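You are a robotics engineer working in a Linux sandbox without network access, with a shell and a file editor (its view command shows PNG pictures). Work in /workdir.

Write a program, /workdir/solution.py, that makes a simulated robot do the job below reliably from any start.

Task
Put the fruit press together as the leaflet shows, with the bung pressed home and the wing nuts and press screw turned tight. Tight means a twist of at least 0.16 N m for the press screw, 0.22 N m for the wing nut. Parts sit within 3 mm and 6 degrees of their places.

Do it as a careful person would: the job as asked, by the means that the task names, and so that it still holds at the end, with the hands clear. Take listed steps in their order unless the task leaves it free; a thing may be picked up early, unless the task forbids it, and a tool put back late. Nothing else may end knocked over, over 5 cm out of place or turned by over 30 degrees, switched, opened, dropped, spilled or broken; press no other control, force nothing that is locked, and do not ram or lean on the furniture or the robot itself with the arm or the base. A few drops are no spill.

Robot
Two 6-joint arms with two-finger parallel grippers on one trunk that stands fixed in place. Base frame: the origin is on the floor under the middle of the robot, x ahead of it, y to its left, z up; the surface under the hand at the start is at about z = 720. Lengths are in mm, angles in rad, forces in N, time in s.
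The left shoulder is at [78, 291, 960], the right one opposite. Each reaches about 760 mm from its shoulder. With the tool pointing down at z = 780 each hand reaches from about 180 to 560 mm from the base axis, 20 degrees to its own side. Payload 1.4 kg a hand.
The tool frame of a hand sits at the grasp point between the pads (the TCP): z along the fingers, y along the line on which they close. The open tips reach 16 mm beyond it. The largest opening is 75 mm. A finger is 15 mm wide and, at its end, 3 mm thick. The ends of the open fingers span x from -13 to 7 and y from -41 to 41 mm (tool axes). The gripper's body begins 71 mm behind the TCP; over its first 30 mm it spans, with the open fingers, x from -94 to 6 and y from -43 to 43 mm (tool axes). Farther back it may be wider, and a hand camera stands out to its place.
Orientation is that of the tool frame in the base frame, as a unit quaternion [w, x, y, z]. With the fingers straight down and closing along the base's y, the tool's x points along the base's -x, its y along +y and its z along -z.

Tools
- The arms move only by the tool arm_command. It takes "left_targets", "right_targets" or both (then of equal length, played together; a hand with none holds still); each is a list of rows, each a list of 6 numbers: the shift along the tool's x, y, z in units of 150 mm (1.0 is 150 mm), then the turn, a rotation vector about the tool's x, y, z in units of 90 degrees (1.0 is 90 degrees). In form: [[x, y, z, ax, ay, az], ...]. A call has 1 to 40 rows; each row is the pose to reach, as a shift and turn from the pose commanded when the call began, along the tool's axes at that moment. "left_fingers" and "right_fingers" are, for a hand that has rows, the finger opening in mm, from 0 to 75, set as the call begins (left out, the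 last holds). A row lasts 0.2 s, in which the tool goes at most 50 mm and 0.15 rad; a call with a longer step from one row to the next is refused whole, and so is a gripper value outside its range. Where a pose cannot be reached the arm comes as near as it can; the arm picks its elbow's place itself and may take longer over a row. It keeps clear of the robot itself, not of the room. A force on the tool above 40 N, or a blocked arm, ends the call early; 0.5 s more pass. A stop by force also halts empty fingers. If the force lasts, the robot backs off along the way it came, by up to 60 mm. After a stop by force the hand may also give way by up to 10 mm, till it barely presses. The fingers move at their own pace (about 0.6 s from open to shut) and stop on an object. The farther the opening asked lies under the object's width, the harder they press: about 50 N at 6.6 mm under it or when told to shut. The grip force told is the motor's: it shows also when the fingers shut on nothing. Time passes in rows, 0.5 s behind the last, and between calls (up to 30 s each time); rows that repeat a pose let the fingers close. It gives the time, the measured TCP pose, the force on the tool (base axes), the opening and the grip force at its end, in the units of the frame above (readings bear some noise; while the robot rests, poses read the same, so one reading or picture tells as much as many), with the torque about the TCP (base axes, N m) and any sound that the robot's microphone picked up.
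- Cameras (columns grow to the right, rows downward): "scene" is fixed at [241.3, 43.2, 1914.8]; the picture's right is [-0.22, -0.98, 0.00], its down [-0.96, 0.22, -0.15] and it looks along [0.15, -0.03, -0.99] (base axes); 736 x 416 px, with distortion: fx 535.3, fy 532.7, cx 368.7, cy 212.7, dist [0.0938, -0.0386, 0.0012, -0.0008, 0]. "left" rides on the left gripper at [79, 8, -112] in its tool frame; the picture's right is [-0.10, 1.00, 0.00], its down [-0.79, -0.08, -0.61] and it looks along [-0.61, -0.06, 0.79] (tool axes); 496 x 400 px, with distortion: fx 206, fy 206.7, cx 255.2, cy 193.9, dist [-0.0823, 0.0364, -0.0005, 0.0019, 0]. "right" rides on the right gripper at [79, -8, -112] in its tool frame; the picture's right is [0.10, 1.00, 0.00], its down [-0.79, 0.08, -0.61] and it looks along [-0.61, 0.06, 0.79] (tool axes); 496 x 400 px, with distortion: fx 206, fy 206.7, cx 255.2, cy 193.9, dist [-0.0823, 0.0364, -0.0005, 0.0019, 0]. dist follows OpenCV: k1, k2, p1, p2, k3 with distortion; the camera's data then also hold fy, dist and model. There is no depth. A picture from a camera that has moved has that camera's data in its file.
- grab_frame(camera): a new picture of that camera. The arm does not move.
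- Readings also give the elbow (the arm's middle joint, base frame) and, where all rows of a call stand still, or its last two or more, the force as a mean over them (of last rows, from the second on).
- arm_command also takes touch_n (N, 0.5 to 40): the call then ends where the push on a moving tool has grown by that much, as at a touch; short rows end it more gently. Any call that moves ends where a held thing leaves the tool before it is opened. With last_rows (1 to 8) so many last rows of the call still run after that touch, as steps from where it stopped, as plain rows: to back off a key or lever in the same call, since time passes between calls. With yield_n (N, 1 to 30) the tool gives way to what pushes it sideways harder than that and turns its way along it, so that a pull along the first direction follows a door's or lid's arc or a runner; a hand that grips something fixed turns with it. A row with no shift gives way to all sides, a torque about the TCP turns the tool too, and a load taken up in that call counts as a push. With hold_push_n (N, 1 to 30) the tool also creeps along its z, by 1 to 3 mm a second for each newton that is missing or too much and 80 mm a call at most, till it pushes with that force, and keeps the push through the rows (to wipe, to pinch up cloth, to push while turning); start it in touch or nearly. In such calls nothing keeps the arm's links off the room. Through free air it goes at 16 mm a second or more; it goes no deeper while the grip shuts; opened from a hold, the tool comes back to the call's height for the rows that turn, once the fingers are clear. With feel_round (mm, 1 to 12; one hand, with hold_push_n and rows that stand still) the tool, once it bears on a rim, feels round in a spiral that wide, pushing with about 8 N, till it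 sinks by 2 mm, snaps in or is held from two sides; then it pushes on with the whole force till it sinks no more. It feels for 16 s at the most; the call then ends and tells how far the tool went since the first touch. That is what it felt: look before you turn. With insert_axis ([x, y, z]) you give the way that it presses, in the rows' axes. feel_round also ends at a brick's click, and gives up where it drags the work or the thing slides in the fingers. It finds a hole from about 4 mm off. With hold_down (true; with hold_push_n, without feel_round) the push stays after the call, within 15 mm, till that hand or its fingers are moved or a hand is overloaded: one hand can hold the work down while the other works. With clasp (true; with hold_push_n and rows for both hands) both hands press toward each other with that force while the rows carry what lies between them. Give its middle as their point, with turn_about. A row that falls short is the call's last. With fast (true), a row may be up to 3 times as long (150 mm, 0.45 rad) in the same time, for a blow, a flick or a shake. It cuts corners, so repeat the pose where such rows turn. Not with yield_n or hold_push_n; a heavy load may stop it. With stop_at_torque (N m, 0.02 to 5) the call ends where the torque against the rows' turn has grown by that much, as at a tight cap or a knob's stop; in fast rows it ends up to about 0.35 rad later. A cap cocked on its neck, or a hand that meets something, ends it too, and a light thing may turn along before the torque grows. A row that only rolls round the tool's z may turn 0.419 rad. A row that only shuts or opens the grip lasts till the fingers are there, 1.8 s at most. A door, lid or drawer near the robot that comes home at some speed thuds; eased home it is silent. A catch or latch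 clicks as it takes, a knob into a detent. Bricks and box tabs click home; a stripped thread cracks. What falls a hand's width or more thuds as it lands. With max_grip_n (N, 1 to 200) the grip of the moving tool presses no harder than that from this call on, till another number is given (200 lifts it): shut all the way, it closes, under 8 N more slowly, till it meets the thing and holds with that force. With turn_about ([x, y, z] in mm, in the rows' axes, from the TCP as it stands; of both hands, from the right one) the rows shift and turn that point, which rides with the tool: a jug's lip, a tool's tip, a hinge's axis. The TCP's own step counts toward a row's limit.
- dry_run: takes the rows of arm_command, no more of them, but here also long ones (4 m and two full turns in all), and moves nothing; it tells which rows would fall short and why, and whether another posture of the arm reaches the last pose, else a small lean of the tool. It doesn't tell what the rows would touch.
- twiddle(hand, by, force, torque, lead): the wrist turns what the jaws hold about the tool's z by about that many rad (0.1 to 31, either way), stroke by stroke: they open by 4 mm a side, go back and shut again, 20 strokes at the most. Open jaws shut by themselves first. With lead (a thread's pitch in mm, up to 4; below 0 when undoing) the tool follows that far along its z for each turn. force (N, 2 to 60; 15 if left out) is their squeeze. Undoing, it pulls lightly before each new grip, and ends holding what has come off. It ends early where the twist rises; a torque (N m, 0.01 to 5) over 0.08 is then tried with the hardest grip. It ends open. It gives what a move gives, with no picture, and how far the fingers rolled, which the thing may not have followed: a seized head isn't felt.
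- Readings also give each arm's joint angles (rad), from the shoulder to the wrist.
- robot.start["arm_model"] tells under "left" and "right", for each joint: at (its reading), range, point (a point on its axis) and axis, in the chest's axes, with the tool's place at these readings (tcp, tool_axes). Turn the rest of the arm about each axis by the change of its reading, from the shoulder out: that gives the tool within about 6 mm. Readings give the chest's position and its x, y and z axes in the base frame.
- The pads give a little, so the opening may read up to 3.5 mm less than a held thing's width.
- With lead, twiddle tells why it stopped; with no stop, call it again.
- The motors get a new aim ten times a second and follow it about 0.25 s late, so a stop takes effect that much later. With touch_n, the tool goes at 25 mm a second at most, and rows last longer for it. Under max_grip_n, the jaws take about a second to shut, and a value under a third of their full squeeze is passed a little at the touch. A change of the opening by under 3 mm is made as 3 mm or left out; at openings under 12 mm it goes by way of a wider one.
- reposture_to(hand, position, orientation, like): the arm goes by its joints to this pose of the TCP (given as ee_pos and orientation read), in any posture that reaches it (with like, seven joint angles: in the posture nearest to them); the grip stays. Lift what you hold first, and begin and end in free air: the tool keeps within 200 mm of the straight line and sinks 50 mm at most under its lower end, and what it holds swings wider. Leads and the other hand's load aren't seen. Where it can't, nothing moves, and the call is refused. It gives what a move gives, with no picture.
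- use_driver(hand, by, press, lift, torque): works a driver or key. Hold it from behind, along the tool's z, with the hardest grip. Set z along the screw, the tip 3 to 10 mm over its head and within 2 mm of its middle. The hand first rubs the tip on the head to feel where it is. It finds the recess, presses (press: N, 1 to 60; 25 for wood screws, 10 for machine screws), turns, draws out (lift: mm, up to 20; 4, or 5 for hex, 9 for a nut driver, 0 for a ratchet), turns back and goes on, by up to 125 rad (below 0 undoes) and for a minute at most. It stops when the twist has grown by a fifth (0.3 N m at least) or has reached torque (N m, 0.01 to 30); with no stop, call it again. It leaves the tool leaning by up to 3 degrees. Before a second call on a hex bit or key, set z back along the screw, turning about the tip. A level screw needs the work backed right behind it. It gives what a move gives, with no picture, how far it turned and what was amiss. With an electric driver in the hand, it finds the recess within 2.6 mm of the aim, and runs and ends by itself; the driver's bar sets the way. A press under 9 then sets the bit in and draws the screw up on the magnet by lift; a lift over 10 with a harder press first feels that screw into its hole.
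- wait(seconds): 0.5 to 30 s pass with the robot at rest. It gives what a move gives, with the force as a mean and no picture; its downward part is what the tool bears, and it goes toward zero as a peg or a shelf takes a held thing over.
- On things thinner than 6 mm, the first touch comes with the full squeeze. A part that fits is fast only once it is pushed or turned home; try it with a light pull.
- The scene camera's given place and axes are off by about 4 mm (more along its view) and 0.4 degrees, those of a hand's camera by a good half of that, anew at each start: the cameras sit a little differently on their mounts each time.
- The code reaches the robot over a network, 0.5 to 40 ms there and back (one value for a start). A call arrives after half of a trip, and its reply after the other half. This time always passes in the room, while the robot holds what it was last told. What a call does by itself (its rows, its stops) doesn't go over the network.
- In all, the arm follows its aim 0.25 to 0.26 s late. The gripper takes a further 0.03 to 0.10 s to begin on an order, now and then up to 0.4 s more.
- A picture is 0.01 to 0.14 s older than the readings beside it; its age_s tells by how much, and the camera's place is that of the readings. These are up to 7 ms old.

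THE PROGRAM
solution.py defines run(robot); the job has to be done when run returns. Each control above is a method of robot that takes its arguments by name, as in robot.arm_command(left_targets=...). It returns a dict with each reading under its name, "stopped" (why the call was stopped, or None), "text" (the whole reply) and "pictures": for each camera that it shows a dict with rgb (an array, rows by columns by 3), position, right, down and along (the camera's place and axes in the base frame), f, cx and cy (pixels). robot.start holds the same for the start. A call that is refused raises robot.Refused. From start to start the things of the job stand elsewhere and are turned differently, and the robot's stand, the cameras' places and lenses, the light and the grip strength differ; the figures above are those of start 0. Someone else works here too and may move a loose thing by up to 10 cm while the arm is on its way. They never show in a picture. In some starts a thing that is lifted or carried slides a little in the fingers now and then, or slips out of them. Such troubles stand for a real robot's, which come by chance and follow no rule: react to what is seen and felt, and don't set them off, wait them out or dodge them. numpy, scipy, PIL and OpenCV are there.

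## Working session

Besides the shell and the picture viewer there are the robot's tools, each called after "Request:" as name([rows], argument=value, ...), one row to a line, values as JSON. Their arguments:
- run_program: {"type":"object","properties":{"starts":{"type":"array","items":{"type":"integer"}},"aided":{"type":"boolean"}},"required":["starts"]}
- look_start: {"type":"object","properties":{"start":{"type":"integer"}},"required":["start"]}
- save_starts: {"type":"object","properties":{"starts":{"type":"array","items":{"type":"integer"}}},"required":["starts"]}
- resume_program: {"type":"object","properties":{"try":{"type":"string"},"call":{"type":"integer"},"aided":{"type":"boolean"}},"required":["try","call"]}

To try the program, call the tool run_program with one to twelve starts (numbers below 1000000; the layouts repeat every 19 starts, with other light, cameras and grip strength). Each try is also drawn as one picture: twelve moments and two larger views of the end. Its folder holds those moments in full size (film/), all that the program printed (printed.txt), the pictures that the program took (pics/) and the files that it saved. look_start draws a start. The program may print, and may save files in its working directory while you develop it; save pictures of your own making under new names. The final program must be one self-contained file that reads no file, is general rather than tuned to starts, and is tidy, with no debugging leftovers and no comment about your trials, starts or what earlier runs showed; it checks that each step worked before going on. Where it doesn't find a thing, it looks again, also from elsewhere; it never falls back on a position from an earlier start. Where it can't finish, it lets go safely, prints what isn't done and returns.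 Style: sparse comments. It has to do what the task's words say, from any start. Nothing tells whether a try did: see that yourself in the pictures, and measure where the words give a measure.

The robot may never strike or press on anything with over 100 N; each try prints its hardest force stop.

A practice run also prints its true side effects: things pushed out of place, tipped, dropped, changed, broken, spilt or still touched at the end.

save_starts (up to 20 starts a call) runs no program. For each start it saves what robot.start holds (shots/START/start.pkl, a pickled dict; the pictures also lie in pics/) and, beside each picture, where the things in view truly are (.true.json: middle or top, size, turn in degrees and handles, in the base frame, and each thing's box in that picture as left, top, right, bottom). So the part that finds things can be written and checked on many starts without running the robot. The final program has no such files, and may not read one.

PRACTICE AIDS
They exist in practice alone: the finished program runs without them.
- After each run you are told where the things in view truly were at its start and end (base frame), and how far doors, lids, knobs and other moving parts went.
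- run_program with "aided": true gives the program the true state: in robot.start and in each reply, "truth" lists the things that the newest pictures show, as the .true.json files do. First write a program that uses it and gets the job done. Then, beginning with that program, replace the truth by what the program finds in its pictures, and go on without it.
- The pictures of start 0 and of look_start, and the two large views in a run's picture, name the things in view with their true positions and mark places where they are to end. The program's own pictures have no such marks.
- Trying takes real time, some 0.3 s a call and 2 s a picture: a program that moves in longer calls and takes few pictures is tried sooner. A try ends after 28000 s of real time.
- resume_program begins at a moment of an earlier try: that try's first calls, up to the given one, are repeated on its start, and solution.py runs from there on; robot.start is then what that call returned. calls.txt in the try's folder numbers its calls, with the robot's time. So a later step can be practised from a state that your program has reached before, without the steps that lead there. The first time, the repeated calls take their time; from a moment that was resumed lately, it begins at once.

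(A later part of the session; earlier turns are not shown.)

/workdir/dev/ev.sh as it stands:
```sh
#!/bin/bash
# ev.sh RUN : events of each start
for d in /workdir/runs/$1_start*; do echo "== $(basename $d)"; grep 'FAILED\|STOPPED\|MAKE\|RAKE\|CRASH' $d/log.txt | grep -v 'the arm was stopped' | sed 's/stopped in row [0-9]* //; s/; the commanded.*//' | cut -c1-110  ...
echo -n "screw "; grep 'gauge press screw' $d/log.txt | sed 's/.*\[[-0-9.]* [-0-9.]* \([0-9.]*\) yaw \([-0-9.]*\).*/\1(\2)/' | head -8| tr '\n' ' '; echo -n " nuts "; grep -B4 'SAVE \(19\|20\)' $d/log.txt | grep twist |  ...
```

```bash
cd /workdir; ls; cat build.sh; wc -l src/*.py
```

```text
L
__pycache__
build.sh
dev
exp
pics
runs
shots
solution.py
src
start0
tmp
#!/bin/bash
# ./build.sh final | ./build.sh EXPERIMENT
cd /workdir
if [ "$1" = final ]; then cat src/*.py | grep -v '^ *dbg' > solution.py; else cat src/*.py dev/debug.py exp/$1.py > solution.py; fi
python3 -m py_compile solution.py && wc -l solution.py
   147 src/a_geometry.py
    82 src/b_kinematics.py
   356 src/c_shape.py
   281 src/d_arm.py
   483 src/e_vision.py
   302 src/f_plan.py
   315 src/g_job.py
   359 src/h_carry.py
   211 src/i_turn.py
   211 src/j_steps.py
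  2747 total
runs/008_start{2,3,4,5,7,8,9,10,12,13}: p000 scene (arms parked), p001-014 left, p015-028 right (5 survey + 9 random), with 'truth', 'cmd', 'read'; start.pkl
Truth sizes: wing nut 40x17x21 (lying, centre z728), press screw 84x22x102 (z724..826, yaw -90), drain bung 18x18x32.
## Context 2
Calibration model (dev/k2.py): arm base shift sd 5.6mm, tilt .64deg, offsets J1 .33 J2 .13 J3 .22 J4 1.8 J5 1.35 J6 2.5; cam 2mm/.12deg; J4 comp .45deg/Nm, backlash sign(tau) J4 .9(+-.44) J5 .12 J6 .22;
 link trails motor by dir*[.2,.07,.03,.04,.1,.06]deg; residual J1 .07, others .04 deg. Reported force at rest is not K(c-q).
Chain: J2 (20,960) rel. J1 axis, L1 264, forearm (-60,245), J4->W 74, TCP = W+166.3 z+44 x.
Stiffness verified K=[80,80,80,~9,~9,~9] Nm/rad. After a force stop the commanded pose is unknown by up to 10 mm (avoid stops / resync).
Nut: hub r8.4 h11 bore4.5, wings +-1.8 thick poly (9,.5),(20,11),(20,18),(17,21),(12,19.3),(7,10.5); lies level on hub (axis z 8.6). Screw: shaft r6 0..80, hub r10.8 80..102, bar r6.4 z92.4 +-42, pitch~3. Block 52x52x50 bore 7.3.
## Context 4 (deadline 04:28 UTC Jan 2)
```

```bash
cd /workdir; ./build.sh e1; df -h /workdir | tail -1
```

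```text
2835 solution.py
/dev/vda        252G   16G   66G  20% /
```

Request:
run_program(starts=[62,63,64,65,66,67])

```text
start 62: the program ran to its end; ended at 2143 s after 1325 calls; force stops 0; side effects: none; picture: runs/069_start62/film.png
truly, at the start (base frame, mm): strainer disc middle [430.0, 418.0, 730.0], turned -109.0 degrees; basket cage middle [547.0, 212.0, 756.0], turned -69.0 degrees; stave middle [496.0, -182.0, 773.0], turned 0.0 degrees; stave middle [496.0, -224.0, 773.0], turned 0.0 degrees; stave middle [496.0, -266.0, 773.0], turned 0.0 degrees; stave middle [496.0, -308.0, 773.0], turned 0.0 degrees; stave middle [540.0, -182.0, 773.0], turned 0.0 degrees; stave middle [540.0, -224.0, 773.0], turned 0.0 degrees; stave middle [540.0, -266.0, 773.0], turned 0.0 degrees; stave middle [540.0, -308.0, 773.0], turned 0.0 degrees; stave middle [584.0, -182.0, 773.0], turned 0.0 degrees; stave middle [584.0, -224.0, 773.0], turned 0.0 degrees; stave middle [584.0, -266.0, 773.0], turned 0.0 degrees; stave middle [584.0, -308.0, 773.0], turned 0.0 degrees; press ram middle [373.0, 242.0, 764.0], turned 11.0 degrees; cross beam middle [382.0, 51.0, 733.0], turned -112.0 degrees
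truly, at the end (base frame, mm): strainer disc middle [495.0, 11.0, 756.0], turned -104.0 degrees; basket cage middle [495.0, 10.0, 782.0], turned -90.0 degrees; stave middle [481.0, -44.0, 795.0], turned -106.0 degrees; stave middle [509.0, 63.0, 795.0], turned -105.0 degrees; stave middle [441.0, 24.0, 795.0], turned -15.0 degrees; stave middle [480.0, 64.0, 795.0], turned 105.0 degrees; stave middle [549.0, -5.0, 795.0], turned -15.0 degrees; stave middle [509.0, -44.0, 795.0], turned -75.0 degrees; stave middle [535.0, -30.0, 795.0], turned -44.0 degrees; stave middle [455.0, 48.0, 795.0], turned -45.0 degrees; stave middle [534.0, 49.0, 795.0], turned 46.0 degrees; stave middle [455.0, -30.0, 795.0], turned 45.0 degrees; stave middle [549.0, 24.0, 795.0], turned 15.0 degrees; stave middle [441.0, -5.0, 795.0], turned 15.0 degrees; press ram middle [495.0, 9.0, 810.0], turned 13.0 degrees; cross beam middle [495.0, 11.0, 887.0], turned -90.0 degrees
The press is put together.

start 63: the program ran to its end; ended at 1871 s after 1118 calls; force stops 0; side effects: none; picture: runs/069_start63/film.png
truly, at the start (base frame, mm): strainer disc middle [378.0, 423.0, 730.0], turned 137.0 degrees; basket cage middle [536.0, 230.0, 756.0], turned 7.0 degrees; stave middle [496.0, -182.0, 773.0], turned 0.0 degrees; stave middle [496.0, -224.0, 773.0], turned 0.0 degrees; stave middle [496.0, -266.0, 773.0], turned 0.0 degrees; stave middle [496.0, -308.0, 773.0], turned 0.0 degrees; stave middle [540.0, -182.0, 773.0], turned 0.0 degrees; stave middle [540.0, -224.0, 773.0], turned 0.0 degrees; stave middle [540.0, -266.0, 773.0], turned 0.0 degrees; stave middle [540.0, -308.0, 773.0], turned 0.0 degrees; stave middle [584.0, -182.0, 773.0], turned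 0.0 degrees; stave middle [584.0, -224.0, 773.0], turned 0.0 degrees; stave middle [584.0, -266.0, 773.0], turned 0.0 degrees; stave middle [584.0, -308.0, 773.0], turned 0.0 degrees; press ram middle [372.0, 222.0, 764.0], turned -110.0 degrees; cross beam middle [322.0, -2.0, 733.0], turned -76.0 degrees
truly, at the end (base frame, mm): strainer disc middle [495.0, 11.0, 756.0], turned 133.0 degrees; basket cage middle [495.0, 10.0, 782.0], turned 90.0 degrees; stave middle [510.0, 64.0, 795.0], turned -105.0 degrees; stave middle [481.0, -44.0, 795.0], turned -105.0 degrees; stave middle [441.0, 24.0, 795.0], turned -16.0 degrees; stave middle [480.0, 64.0, 795.0], turned -75.0 degrees; stave middle [549.0, -5.0, 795.0], turned -15.0 degrees; stave middle [509.0, -44.0, 795.0], turned -75.0 degrees; stave middle [534.0, -30.0, 795.0], turned -45.0 degrees; stave middle [456.0, 50.0, 795.0], turned -45.0 degrees; stave middle [535.0, 50.0, 795.0], turned 45.0 degrees; stave middle [455.0, -29.0, 795.0], turned 45.0 degrees; stave middle [549.0, 24.0, 795.0], turned 15.0 degrees; stave middle [440.0, -5.0, 795.0], turned 15.0 degrees; press ram middle [495.0, 10.0, 810.0], turned -119.0 degrees; cross beam middle [495.0, 11.0, 887.0], turned -90.0 degrees
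The press is put together.

start 64: the program ran to its end; ended at 1818 s after 1109 calls; force stops 0; side effects: none; picture: runs/069_start64/film.png
truly, at the start (base frame, mm): strainer disc middle [360.0, 425.0, 730.0], turned 169.0 degrees; basket cage middle [525.0, 307.0, 756.0], turned 66.0 degrees; stave middle [496.0, -132.0, 773.0], turned 0.0 degrees; stave middle [496.0, -174.0, 773.0], turned 0.0 degrees; stave middle [496.0, -216.0, 773.0], turned 0.0 degrees; stave middle [496.0, -258.0, 773.0], turned 0.0 degrees; stave middle [540.0, -132.0, 773.0], turned 0.0 degrees; stave middle [540.0, -174.0, 773.0], turned 0.0 degrees; stave middle [540.0, -216.0, 773.0], turned 0.0 degrees; stave middle [540.0, -258.0, 773.0], turned 0.0 degrees; stave middle [584.0, -132.0, 773.0], turned 0.0 degrees; stave middle [584.0, -174.0, 773.0], turned 0.0 degrees; stave middle [584.0, -216.0, 773.0], turned 0.0 degrees; stave middle [584.0, -258.0, 773.0], turned 0.0 degrees; press ram middle [329.0, 251.0, 764.0], turned -89.0 degrees; cross beam middle [373.0, 54.0, 733.0], turned -68.0 degrees
truly, at the end (base frame, mm): strainer disc middle [494.0, 60.0, 756.0], turned 169.0 degrees; basket cage middle [495.0, 60.0, 782.0], turned 90.0 degrees; stave middle [480.0, 6.0, 795.0], turned -105.0 degrees; stave middle [509.0, 114.0, 795.0], turned -105.0 degrees; stave middle [441.0, 75.0, 795.0], turned -15.0 degrees; stave middle [509.0, 6.0, 795.0], turned -76.0 degrees; stave middle [481.0, 115.0, 795.0], turned -75.0 degrees; stave middle [535.0, 20.0, 795.0], turned -45.0 degrees; stave middle [456.0, 100.0, 795.0], turned -45.0 degrees; stave middle [535.0, 100.0, 795.0], turned 45.0 degrees; stave middle [455.0, 21.0, 795.0],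 turned 45.0 degrees; stave middle [549.0, 75.0, 795.0], turned 15.0 degrees; stave middle [441.0, 46.0, 795.0], turned 15.0 degrees; press ram middle [494.0, 61.0, 810.0], turned -91.0 degrees; cross beam middle [495.0, 60.0, 887.0], turned -89.0 degrees; wing nut middle [495.0, -40.0, 900.0], turned -22.0 degrees
The press is put together.

start 65: the program ran to its end; ended at 2021 s after 1214 calls; force stops 0; side effects: none; picture: runs/069_start65/film.png
truly, at the start (base frame, mm): strainer disc middle [352.0, 483.0, 730.0], turned 44.0 degrees; basket cage middle [506.0, 410.0, 756.0], turned -90.0 degrees; stave middle [496.0, -82.0, 773.0], turned 0.0 degrees; stave middle [496.0, -124.0, 773.0], turned 0.0 degrees; stave middle [496.0, -166.0, 773.0], turned 0.0 degrees; stave middle [496.0, -208.0, 773.0], turned 0.0 degrees; stave middle [540.0, -82.0, 773.0], turned 0.0 degrees; stave middle [540.0, -124.0, 773.0], turned 0.0 degrees; stave middle [540.0, -166.0, 773.0], turned 0.0 degrees; stave middle [540.0, -208.0, 773.0], turned 0.0 degrees; stave middle [584.0, -82.0, 773.0], turned 0.0 degrees; stave middle [584.0, -124.0, 773.0], turned 0.0 degrees; stave middle [584.0, -166.0, 773.0], turned 0.0 degrees; stave middle [584.0, -208.0, 773.0], turned 0.0 degrees; press ram middle [350.0, 304.0, 764.0], turned 17.0 degrees; cross beam middle [337.0, 115.0, 733.0], turned -87.0 degrees
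truly, at the end (base frame, mm): basket cage middle [495.0, 110.0, 782.0], turned -90.0 degrees; stave middle [535.0, 150.0, 795.0], turned 45.0 degrees; stave middle [480.0, 56.0, 795.0], turned -105.0 degrees; stave middle [549.0, 96.0, 795.0], turned -15.0 degrees; stave middle [441.0, 125.0, 795.0], turned -15.0 degrees; stave middle [549.0, 125.0, 795.0], turned 15.0 degrees; stave middle [510.0, 164.0, 795.0], turned 75.0 degrees; stave middle [481.0, 164.0, 795.0], turned -75.0 degrees; stave middle [509.0, 56.0, 795.0], turned -75.0 degrees; stave middle [455.0, 71.0, 795.0], turned 45.0 degrees; stave middle [441.0, 96.0, 795.0], turned 15.0 degrees; stave middle [535.0, 71.0, 795.0], turned -45.0 degrees; stave middle [456.0, 150.0, 795.0], turned -45.0 degrees; press ram middle [495.0, 111.0, 810.0], turned 12.0 degrees; cross beam middle [496.0, 110.0, 887.0], turned -90.0 degrees; wing nut middle [495.0, 210.0, 900.0], turned 3.0 degrees
The press is put together.

start 66: the program ran to its end; ended at 2028 s after 1192 calls; force stops 0; side effects: none; picture: runs/069_start66/film.png
truly, at the start (base frame, mm): strainer disc middle [357.0, 316.0, 730.0], turned -2.0 degrees; basket cage middle [542.0, 191.0, 756.0], turned -117.0 degrees; stave middle [496.0, -232.0, 773.0], turned 0.0 degrees; stave middle [496.0, -274.0, 773.0], turned 0.0 degrees; stave middle [496.0, -316.0, 773.0], turned 0.0 degrees; stave middle [496.0, -358.0, 773.0], turned 0.0 degrees; stave middle [540.0, -232.0, 773.0], turned 0.0 degrees; stave middle [540.0, -274.0, 773.0], turned 0.0 degrees; stave middle [540.0, -316.0, 773.0], turned 0.0 degrees; stave middle [540.0, -358.0, 773.0], turned 0.0 degrees; stave middle [584.0, -232.0, 773.0], turned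 0.0 degrees; stave middle [584.0, -274.0, 773.0], turned 0.0 degrees; stave middle [584.0, -316.0, 773.0], turned 0.0 degrees; stave middle [584.0, -358.0, 773.0], turned 0.0 degrees; press ram middle [355.0, 144.0, 764.0], turned 142.0 degrees; cross beam middle [354.0, -90.0, 733.0], turned -82.0 degrees
truly, at the end (base frame, mm): strainer disc middle [495.0, -39.0, 756.0], turned -2.0 degrees; basket cage middle [495.0, -40.0, 782.0], turned -90.0 degrees; stave middle [509.0, 14.0, 795.0], turned -106.0 degrees; stave middle [549.0, -55.0, 795.0], turned -15.0 degrees; stave middle [441.0, -26.0, 795.0], turned 165.0 degrees; stave middle [481.0, -95.0, 795.0], turned 75.0 degrees; stave middle [480.0, 13.0, 795.0], turned 104.0 degrees; stave middle [510.0, -94.0, 795.0], turned -75.0 degrees; stave middle [455.0, -1.0, 795.0], turned -45.0 degrees; stave middle [534.0, -81.0, 795.0], turned 135.0 degrees; stave middle [534.0, -1.0, 795.0], turned 45.0 degrees; stave middle [455.0, -80.0, 795.0], turned 45.0 degrees; stave middle [441.0, -55.0, 795.0], turned 15.0 degrees; stave middle [549.0, -26.0, 795.0], turned 16.0 degrees; press ram middle [496.0, -39.0, 810.0], turned 146.0 degrees; cross beam middle [495.0, -41.0, 887.0], turned -90.0 degrees
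The press is put together.

start 67: the program ran to its end; ended at 1939 s after 1202 calls; force stops 0; side effects: none; picture: runs/069_start67/film.png
truly, at the start (base frame, mm): strainer disc middle [389.0, 358.0, 730.0], turned 7.0 degrees; basket cage middle [565.0, 361.0, 756.0], turned 100.0 degrees; stave middle [496.0, -132.0, 773.0], turned 0.0 degrees; stave middle [496.0, -174.0, 773.0], turned 0.0 degrees; stave middle [496.0, -216.0, 773.0], turned 0.0 degrees; stave middle [496.0, -258.0, 773.0], turned 0.0 degrees; stave middle [540.0, -132.0, 773.0], turned 0.0 degrees; stave middle [540.0, -174.0, 773.0], turned 0.0 degrees; stave middle [540.0, -216.0, 773.0], turned 0.0 degrees; stave middle [540.0, -258.0, 773.0], turned 0.0 degrees; stave middle [584.0, -132.0, 773.0], turned 0.0 degrees; stave middle [584.0, -174.0, 773.0], turned 0.0 degrees; stave middle [584.0, -216.0, 773.0], turned 0.0 degrees; stave middle [584.0, -258.0, 773.0], turned 0.0 degrees; press ram middle [420.0, 169.0, 764.0], turned -62.0 degrees; cross beam middle [302.0, 154.0, 733.0], turned 81.0 degrees
truly, at the end (base frame, mm): 
The press is put together.
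```

```bash
cd /workdir; dev/ev.sh 069
```

```text
== 069_start62
507/108 850 FAILED the press ram is not where it was 
605/129 1023 STOPPED (right hand): the held thing left the tool
666/142 1135 STOPPED (right hand): the held thing left the tool
screw 862.6(-150.5) 856.3(14.0) 852.9(29.0)  nuts 0.03 0.26 0.42 0.55 0.30 0.40 0.48 
== 069_start63
screw 863.5(-150.2) 856.3(-102.3) 854.4(36.0)  nuts 0.43 0.55 0.35 0.48 0.60 
== 069_start64
1040/176 1707 STOPPED (right hand): the held thing left the tool
screw 864.4(12.8) 852.3(95.3) 855.4(-166.5)  nuts 0.05 0.09 0.39 0.54 0.32 0.41 0.49 0.56 
== 069_start65
29/13 78 FAILED the bung is not where it was 
487/101 849 STOPPED (right hand): the held thing left the tool
574/119 977 FAILED the press ram is not in its place 
629/134 1070 FAILED the wing nut lies otherwise 
640/136 1085 FAILED the wing nut was missed 
643/137 1090 FAILED the wing nut is not where it was 
652/141 1112 FAILED the wing nut lies otherwise 
655/142 1122 FAILED the wing nut lies otherwise 
659/144 1133 FAILED the wing nut lies otherwise 
662/145 1141 FAILED the wing nut is not where it was 
699/153 1204 STOPPED (right hand): the held thing left the tool
screw 863.7(-150.2) 856.6(-135.1) 855.0(36.9)  nuts 0.07 0.30 0.43 0.56 0.26 0.33 0.49 0.56 
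== 069_start66
407/91 716 FAILED the stave doesn't go in 
528/118 908 FAILED the wing nut lies otherwise 
531/119 917 FAILED the wing nut lies otherwise 
535/121 926 FAILED the wing nut lies otherwise 
538/122 937 FAILED the wing nut lies otherwise 
542/124 950 FAILED the wing nut lies otherwise 
545/125 958 FAILED the wing nut lies otherwise 
549/127 967 FAILED the wing nut lies otherwise 
552/128 978 FAILED the wing nut lies otherwise 
589/135 1053 STOPPED (left hand): the held thing left the tool
screw 863.5(167.6) 858.1(-136.1) 856.5(21.0) 855.9(-177.3)  nuts 0.07 0.44 0.39 0.34 0.29 0.38 0.49 0.59 
== 069_start67
248/55 450 STOPPED (right hand): the held thing left the tool
screw 864.0(44.6) 857.1(-146.1) 855.2(-121.1)  nuts 0.06 0.06 0.40 0.51 0.29 0.39 0.47 0.57 
```

View /workdir/runs/069_start67/film.png

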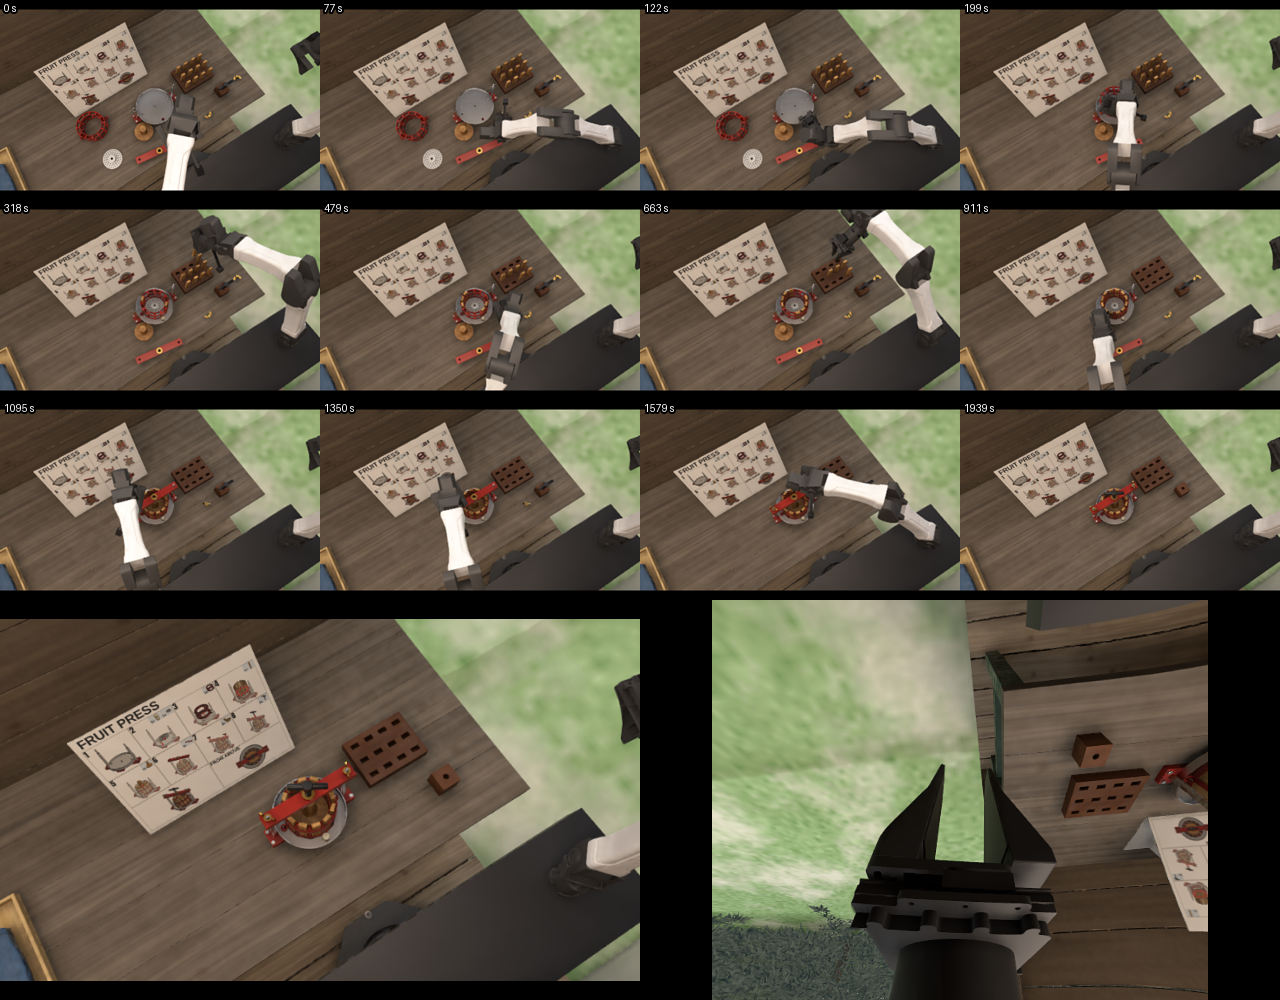

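```bash
cd /workdir; awk -F/ '$1>=520 && $1<=595' runs/069_start66/log.txt | grep -v 'weigh\|alike\| try \|guess\|camera' | cut -c1-220 | head -120
```

```text
520/115 886 PLACED press ram[494.7 -39.7 766.0 yaw 0.3 slant 0.8] [ 0.82  0.71 -0.4  -0.75 -0.33  0.  ] 0.74 52
520/115 886 PLACED press ram[494.0 -40.3 791.1 yaw 0.3 slant 0.9] [ 0.14  0.18 24.74 -0.86  0.23 -0.  ] 0.40 58
520/115 886   hits 380.93 335.96
524/116 898   ram at [ 0.71  0.61 -1.12] 0.86 60 cage [-0.03 -0.45  0.02] right (hd 140 tilt -5)
524/116 898 SAVE 15 press ram
524/116 898 plan wing nut 4.57 carries 1 right tilts (hd 90 tilt 40) (hd 90 tilt 40) width 32.37 to [348.1 156.8 728.4 yaw -50.4 slant 90.1]
526/117 905   spot wing nut[551.6 -172.4 728.4 yaw -50.6 slant 90.1] 0.31 66 0.39
528/118 908   spot wing nut[528.2 -160.4 728.4 yaw 43.9 slant 90.0] 0.40 31 0.26
528/118 908 FAILED the wing nut lies otherwise 
529/118 911 plan wing nut 3.96 carries 1 right tilts (hd -0 tilt 15) (hd 135 tilt 15) width 32.86 to [319.8 119.6 728.4 yaw 178.9 slant 90.0]
531/119 917   spot wing nut[553.7 -171.2 728.4 yaw -53.3 slant 90.0] 0.57 87 0.65
531/119 917 FAILED the wing nut lies otherwise 
531/119 917 plan wing nut 4.51 carries 1 right tilts (hd 90 tilt 40) (hd 90 tilt 40) width 32.02 to [348.4 156.4 728.4 yaw -53.3 slant 90.0]
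533/120 924   spot wing nut[551.5 -171.2 728.5 yaw -52.4 slant 90.0] 0.68 67 0.56
535/121 926   spot wing nut[529.7 -159.5 728.4 yaw 81.8 slant 89.9] 0.32 39 0.05
535/121 926 FAILED the wing nut lies otherwise 
536/121 930 plan wing nut 6.56 carries 1 right tilts (hd -98 tilt -15) (hd -45 tilt -15) width 11 to [400.0 290.1 724.9 yaw 135.0 slant 36.0]
538/122 937   spot wing nut[551.2 -171.2 728.4 yaw -52.1 slant 90.0] 0.75 76 0.83
538/122 937 FAILED the wing nut lies otherwise 
538/122 937 plan wing nut 4.57 carries 1 right tilts (hd 90 tilt 40) (hd 90 tilt 40) width 32.17 to [348.3 156.5 728.4 yaw -52.1 slant 90.0]
540/123 947   spot wing nut[551.2 -170.9 728.4 yaw -52.5 slant 90.0] 0.67 70 0.57
542/124 950   spot wing nut[547.8 -173.2 733.5 yaw 179.3 slant 125.0] 0.45 20 0.29
542/124 950 FAILED the wing nut lies otherwise 
543/124 953 plan wing nut 2.45 carries 1 right tilts (hd 7 tilt 15) (hd 7 tilt 15) width 25.37 to [339.9 121.5 733.5 yaw 179.3 slant 125.0]
545/125 958   spot wing nut[551.8 -171.6 728.4 yaw -54.1 slant 90.2] 0.63 86 0.47
545/125 958 FAILED the wing nut lies otherwise 
545/125 958 plan wing nut 4.55 carries 1 right tilts (hd 90 tilt 40) (hd 90 tilt 40) width 31.91 to [348.5 156.3 728.4 yaw -54.1 slant 90.2]
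547/126 965   spot wing nut[551.4 -170.6 728.4 yaw -52.7 slant 90.2] 0.72 69 0.61
549/127 967   spot wing nut[538.5 -170.7 733.6 yaw -161.1 slant 125.0] 0.46 33 0.34
549/127 967 FAILED the wing nut lies otherwise 
550/127 970 plan wing nut 3.31 carries 1 right tilts (hd 0 tilt 15) (hd 90 tilt 15) width 28.00 to [328.1 152.9 733.5 yaw -71.1 slant 125.0]
552/128 978   spot wing nut[551.9 -171.6 728.4 yaw -54.1 slant 90.0] 0.60 90 0.71
552/128 978 FAILED the wing nut lies otherwise 
553/128 980 plan wing nut 4.55 carries 1 right tilts (hd 90 tilt 40) (hd 90 tilt 40) width 31.90 to [348.5 156.3 728.4 yaw -54.1 slant 90.0]
555/129 987   spot wing nut[551.3 -171.3 728.4 yaw -52.7 slant 90.0] 0.72 69 0.54
557/130 989   spot wing nut[552.0 -172.0 728.4 yaw -54.1 slant 90.0] 0.70 16 0.26
558/130 991   at grasp [0.61 0.17 1.26]
559/130 993   on table [0.77 0.11 2.93] 1.99
561/130 996   gap 13.90 31.90 [-0.22  0.99  1.66]
566/130 1009   back out 33
570/131 1015 FIND? wing nut[336.6 163.4 728.4 yaw -55.4 slant 90.0] 0.36
573/132 1026 FIND wing nut[338.1 161.2 728.4 yaw -57.9 slant 90.0]
573/132 1026 plan wing nut 3.10 carries 1 left tilts (hd -148 tilt -20) (hd -90 tilt 50) width 40 to [340.0 130.1 722.9 yaw 0.0 slant 20.0]
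575/133 1030   spot wing nut[335.6 162.9 728.4 yaw -56.9 slant 90.0] 0.71 82 0.74
577/134 1032   spot wing nut[336.3 163.1 728.3 yaw -56.3 slant 90.0] 0.48 83 0.66
580/134 1037   at grasp [ 0.1  -0.08 -0.32]
581/134 1038   on table [-0.09  0.1   2.04] 2.47
583/134 1040   gap 38.10 40 [-0.11 -0.67  1.4 ]
586/135 1047   in hand [ 0.98 -0.29  1.42  0.2  -7.44 -0.16] 0.70 0.70 74
587/135 1050   settled [-0.15 -0.07  1.02]
589/135 1053 STOPPED stopped in row 4 (left hand): the held thing left the tool; the commanded pose is now the measured one []
593/135 1056 FAILED the arm was stopped 
594/135 1059 plan wing nut 2.13 carries 1 left tilts (hd -90 tilt 42) (hd -101 tilt -20) width 16.30 to [402.0 300.3 728.3 yaw -11.1 slant 82.7]
```

```bash
cd /workdir; cat src/j_steps.py
```

```text
# ---------------------------------------------------------------- the leaflet's steps

STAGES = ["bung", "strainer disc", "basket cage", "staves", "press ram", "cross beam", "wing nuts", "press screw"]


def upright_hand(arm, tools):
    return np.maximum(np.degrees(np.arccos(np.clip(-tools[:, 2, 2], -1, 1))) - 45, 0) / 15


class Job(Turner):
    def fit_bung(self):
        self.need(self.bung)
        goals = [Stop(pose(rz(yaw), (DRAIN, 0, FLOOR - 7.2)), self.base, 7.2) for yaw in (0, 120, 240)]
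        arm, stop, goal = self.bring(self.bung, goals, self.planner.lay_downs(self.bung))
        snapped = self.press(arm, self.enter(arm, stop, goal))
        self.release(arm, stop, snapped)
        if not snapped:
            raise Failed("the bung doesn't snap home")

    def fit_strainer(self):
        self.place(self.strainer, [Stop(pose(rz(yaw), (0, 0, FLOOR)), self.base, 18) for yaw in (0, 120, 240)])

    def fit_cage(self):
        """Takes the cage down a little off centre, to clear the bung, and then onto the pins."""
        goals = [Stop(pose(rz(yaw), (0, 0, FLOOR)), self.base, 25) for yaw in (90, -90)]
        if any(goal.holds(self.cage) for goal in goals):
            return
        arm, stop, goal = self.bring(self.cage, goals)
        aside = pose(p=3.5 * self.base.pose[:3, 0]) @ goal
        arm.settle(shift(z=stop.entry + HOVER) @ aside, 0.7, arm.foot)
        arm.line(shift(z=20) @ aside, 5, free=False)
        arm.settle(shift(z=20) @ goal, 0.7, arm.foot, 2, free=False)
        dbg("  past bung", arm.miss(goal, arm.foot))
        self.lower(arm, goal, 17)
        self.release(arm, stop)

    def slot_order(self):
        """The slots that take a stave by its narrow sides come first, while there is room beside them."""
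        way = unit((self.cage.middle - self.right.chain.shoulder)[:2])
        along = [(self.cage.pose @ slot)[:2, 0] @ way for slot in SLOTS]
        return [SLOTS[k] for k in np.argsort([-abs(a) - 0.01 * a for a in along])]

    def pick_end(self, stave, plan):
        """Takes that end of a fallen stave for its top which gives the better plan."""
        ends, costs = [stave.pose, stave.pose @ pose(ry(180), 98 * UP)], []
        for stave.local in ends:
            costs.append((plan() or [NO_WAY])[0])
        stave.local = ends[np.argmin(costs)]

    def fit_stave(self, slot):
        seat = self.cage.pose @ slot
        goals = [Stop(shift(z=drop) @ slot @ pose(rz(yaw)), self.cage, 72 - drop, seat @ pose(rz(yaw)), cost, 6)
                 for drop, cost in ((0, 0), (8, 0.3), (18, 1.5)) for yaw in (0, 180)]
        staves = [stave for stave in self.staves if stave.found]
        loose = [stave for stave in staves if stave.holder is not self.cage or np.linalg.norm((stave.pose - seat)[:2, 3]) < 10]
        if not loose:
            raise Failed("a stave was not found")
        pockets = [Stop(pocket, self.rack, 25) for pocket in POCKETS
                   if all(np.linalg.norm((self.rack.pose @ pocket - stave.pose)[:3, 3]) > 15 for stave in loose)]
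        for stave in sorted(loose, key=lambda stave: (stave.holder is None, stave.holder is not self.cage)):
            if stave.holder is not self.rack:
                middles = pockets + (self.planner.set_downs(stave) if slant(stave.resting) > 45 else [])
                if stave.holder is None:
                    self.pick_end(stave, lambda: self.planner.plan(stave, goals, middles, upright_hand))
                return self.place(stave, goals, middles, upright_hand)
        dbg("SLOT", heading(seat[:3, 0]))
        dbg_quiet(True)
        for middles in ([], pockets):
            plans = [self.planner.plan(stave, goals, middles, upright_hand) for stave in loose]
            costs = [plan[0] if plan else NO_WAY for plan in plans]
            if min(costs) < 4.6:
                break
        dbg_quiet(False)
        far = [np.linalg.norm(stave.middle - self.right.chain.shoulder) for stave in loose]
        self.place(loose[np.argmin(costs - 0.004 * np.array(far))], goals, pockets, upright_hand)

    def off_centre(self, ram):
        """Looks into the basket, from above or else from two sides; tells how far the ram is from the middle."""
        room, middle, cage = self.room, self.base.pose @ shift(z=FLOOR + 20), self.cage.local
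        top, views = carry(middle, 88 * UP), []
        for _ in range(2):
            arm = self.vantage(top, (130, 160, 190), arms=[view.mount.other for view in views])
            if arm is None:
                break
            views.append(self.look(arm, self.base))
            room.choose(views, ram, pose(p=grid(span(6, 1), span(6, 1), span(1, 1))) @ middle, 1.0)
            room.adjust(views, {ram: spread(2, 2, 0.7), self.cage: spread(1, 1, 0.1, az=1)}, [self.base], (2, 1.5, 1.5))
            dbg("  ram at", (ram.pose - middle)[:3, 3], *room.agreement(views, ram), "cage", (self.cage.local - cage)[:3, 3], arm, tilt_of(arm.pose))
            dbg_view(room, views[-1])
            self.cage.local = cage
            if unit(views[0].eye - top)[2] > 0.9 and room.agreement(views, ram)[0] > 0.65:
                break
        if not views:
            raise Failed("the basket can't be looked into")
        return (ram.pose - middle)[:3, 3] * [1, 1, 0]

    def fit_ram(self):
        """Lowers the ram into the basket. It has play there, and is shifted till it stands in the middle."""
        ram, goals = self.ram, [Stop(pose(rz(yaw), (0, 0, FLOOR + 20)), self.base, 78) for yaw in (0, 120, 240)]
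        self.need(ram)
        if ram.holder is not self.base or ram.pose[2, 3] > goals[0].where[2, 3] + 4:
            self.place(ram, goals, (), upright_hand)
        for within in (1.4, 1.4, 1.7, 2.0, 2.3):
            error, seen = self.off_centre(ram), ram.pose
            if np.linalg.norm(error) < within:
                return
            plan = self.planner.plan(ram, goals, (), upright_hand)
            if plan is None:
                raise Failed("no way to take the press ram")
            _, arm, grasp, width, stop = plan
            self.grip(arm, ram, grasp, width)
            ram.local[::2, 3] = (inv(arm.pose) @ seen)[::2, 3]
            goal = pose(p=(stop.where - ram.pose)[:3, 3] * [1, 1, 0]) @ arm.pose
            dbg("  shift", arm.miss(goal))
            arm.line(shift(z=4) @ arm.pose, 4, free=False)
            arm.settle(shift(z=4) @ goal, 0.6, arm.foot)
            arm.line(goal, 4, free=False)
            arm.settle(goal, 0.7, arm.foot, 2, free=False)
            dbg("  shifted", arm.miss(goal, arm.foot))
            self.release(arm, stop, sure=True)
        raise Failed("the press ram is off centre")

    def stand_nut(self, nut):
        """Stands a nut on its foot in the open. Let go at a slant, it tips onto its foot."""
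        for _ in range(6):
            self.need(nut)
            if slant(nut.resting) < 10:
                return
            goals = [Stop(place @ pose(rx(side * lean), 8.4 * np.sin(np.radians(lean)) * UP), None, 0, place, cost, spare, back=lean)
                     for place in self.planner.free_places(nut, np.eye(4)) for side in (-1, 1)
                     for lean, cost, spare in ((0, 0, 12), (20, 0.25, 12), (30, 0.55, 12), (36, 1.5, 4.5))]
            self.place(nut, goals, self.planner.lay_downs(nut))
            nut.lose()
            self.find()
        raise Failed("the wing nut doesn't stand")

    def fit_beam(self):
        self.place(self.beam, [Stop(pose(rz(yaw), (0, 0, SHOULDER)), self.base, STUD_TOP - SHOULDER, peek=(-45, 0, 0))
                               for yaw in (90, -90)])

    def fit_nut(self, side):
        """Winds a nut onto the stud on this side; the two nuts are alike."""
        def order(nut):
            if not nut.found:
                return 2, 0
            if nut.holder is self.base:
                return (-2 if side * nut.local[1, 3] > 0 else 3), 0
            return -(nut.holder in self.arms), np.linalg.norm(nut.middle - goals[0].where[:3, 3])

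        goals = [Stop(pose(rz(yaw), (0, side * POST, STUD_TOP - 11)), self.base, 11) for yaw in range(0, 360, 15)]
        nut = min(self.nuts, key=order)
        self.need(nut)
        if nut.holder is not self.base:
            self.stand_nut(nut)
            arm, stop, goal = self.bring(nut, goals, self.planner.set_downs(nut), upright_hand)
            self.enter(arm, stop, goal)
            self.release(arm, stop)
        self.wind(nut, TABLE + BEAM_TOP)

    def fit_screw(self):
        if self.screw.holder is not self.base:
            goals = [Stop(pose(rz(yaw), (0, 0, SHOULDER - 10.5)), self.base, 36.5) for yaw in range(0, 360, 15)]
            arm, stop, goal = self.bring(self.screw, goals, (), upright_hand)
            self.enter(arm, stop, goal)
            self.release(arm, stop)
        self.crank(self.screw, TABLE + FLOOR + 108)

    def steps(self):
        """What is to be done, in the leaflet's order: the stage, a step and its details."""
        yield "bung", self.fit_bung
        yield "strainer disc", self.fit_strainer
        yield "basket cage", self.fit_cage
        for slot in self.slot_order():
            yield "staves", self.fit_stave, slot
        yield "press ram", self.fit_ram
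        for nut in self.nuts:
            yield "cross beam", self.stand_nut, nut
        yield "cross beam", self.fit_beam
        for side in (1, -1):
            yield "wing nuts", self.fit_nut, side
        yield "press screw", self.fit_screw

    def clear_off(self):
        """Puts back whatever is still held, and takes the hands away."""
        for _ in range(3):
            try:
                self.withdraw()
                for arm in self.arms:
                    if arm.cargo:
                        self.put_aside(arm)
                    self.park(arm)
                return
            except Failed as why:
                print(f"While clearing off, {why}.")


def run(robot):
    job, stage = Job(robot), STAGES[0]
    try:
        job.survey()
        dbg_save(job, "survey")
        for stage, *step in job.steps():
            job.attempt(*step)
            dbg_save(job, stage)
        print("The press is put together.")
    except Exception as why:
        dbg("CRASH", __import__("traceback").format_exc())
        print(f"Stopped, as {why}. Not done: {', '.join(STAGES[STAGES.index(stage):])}.")
    job.clear_off()
```

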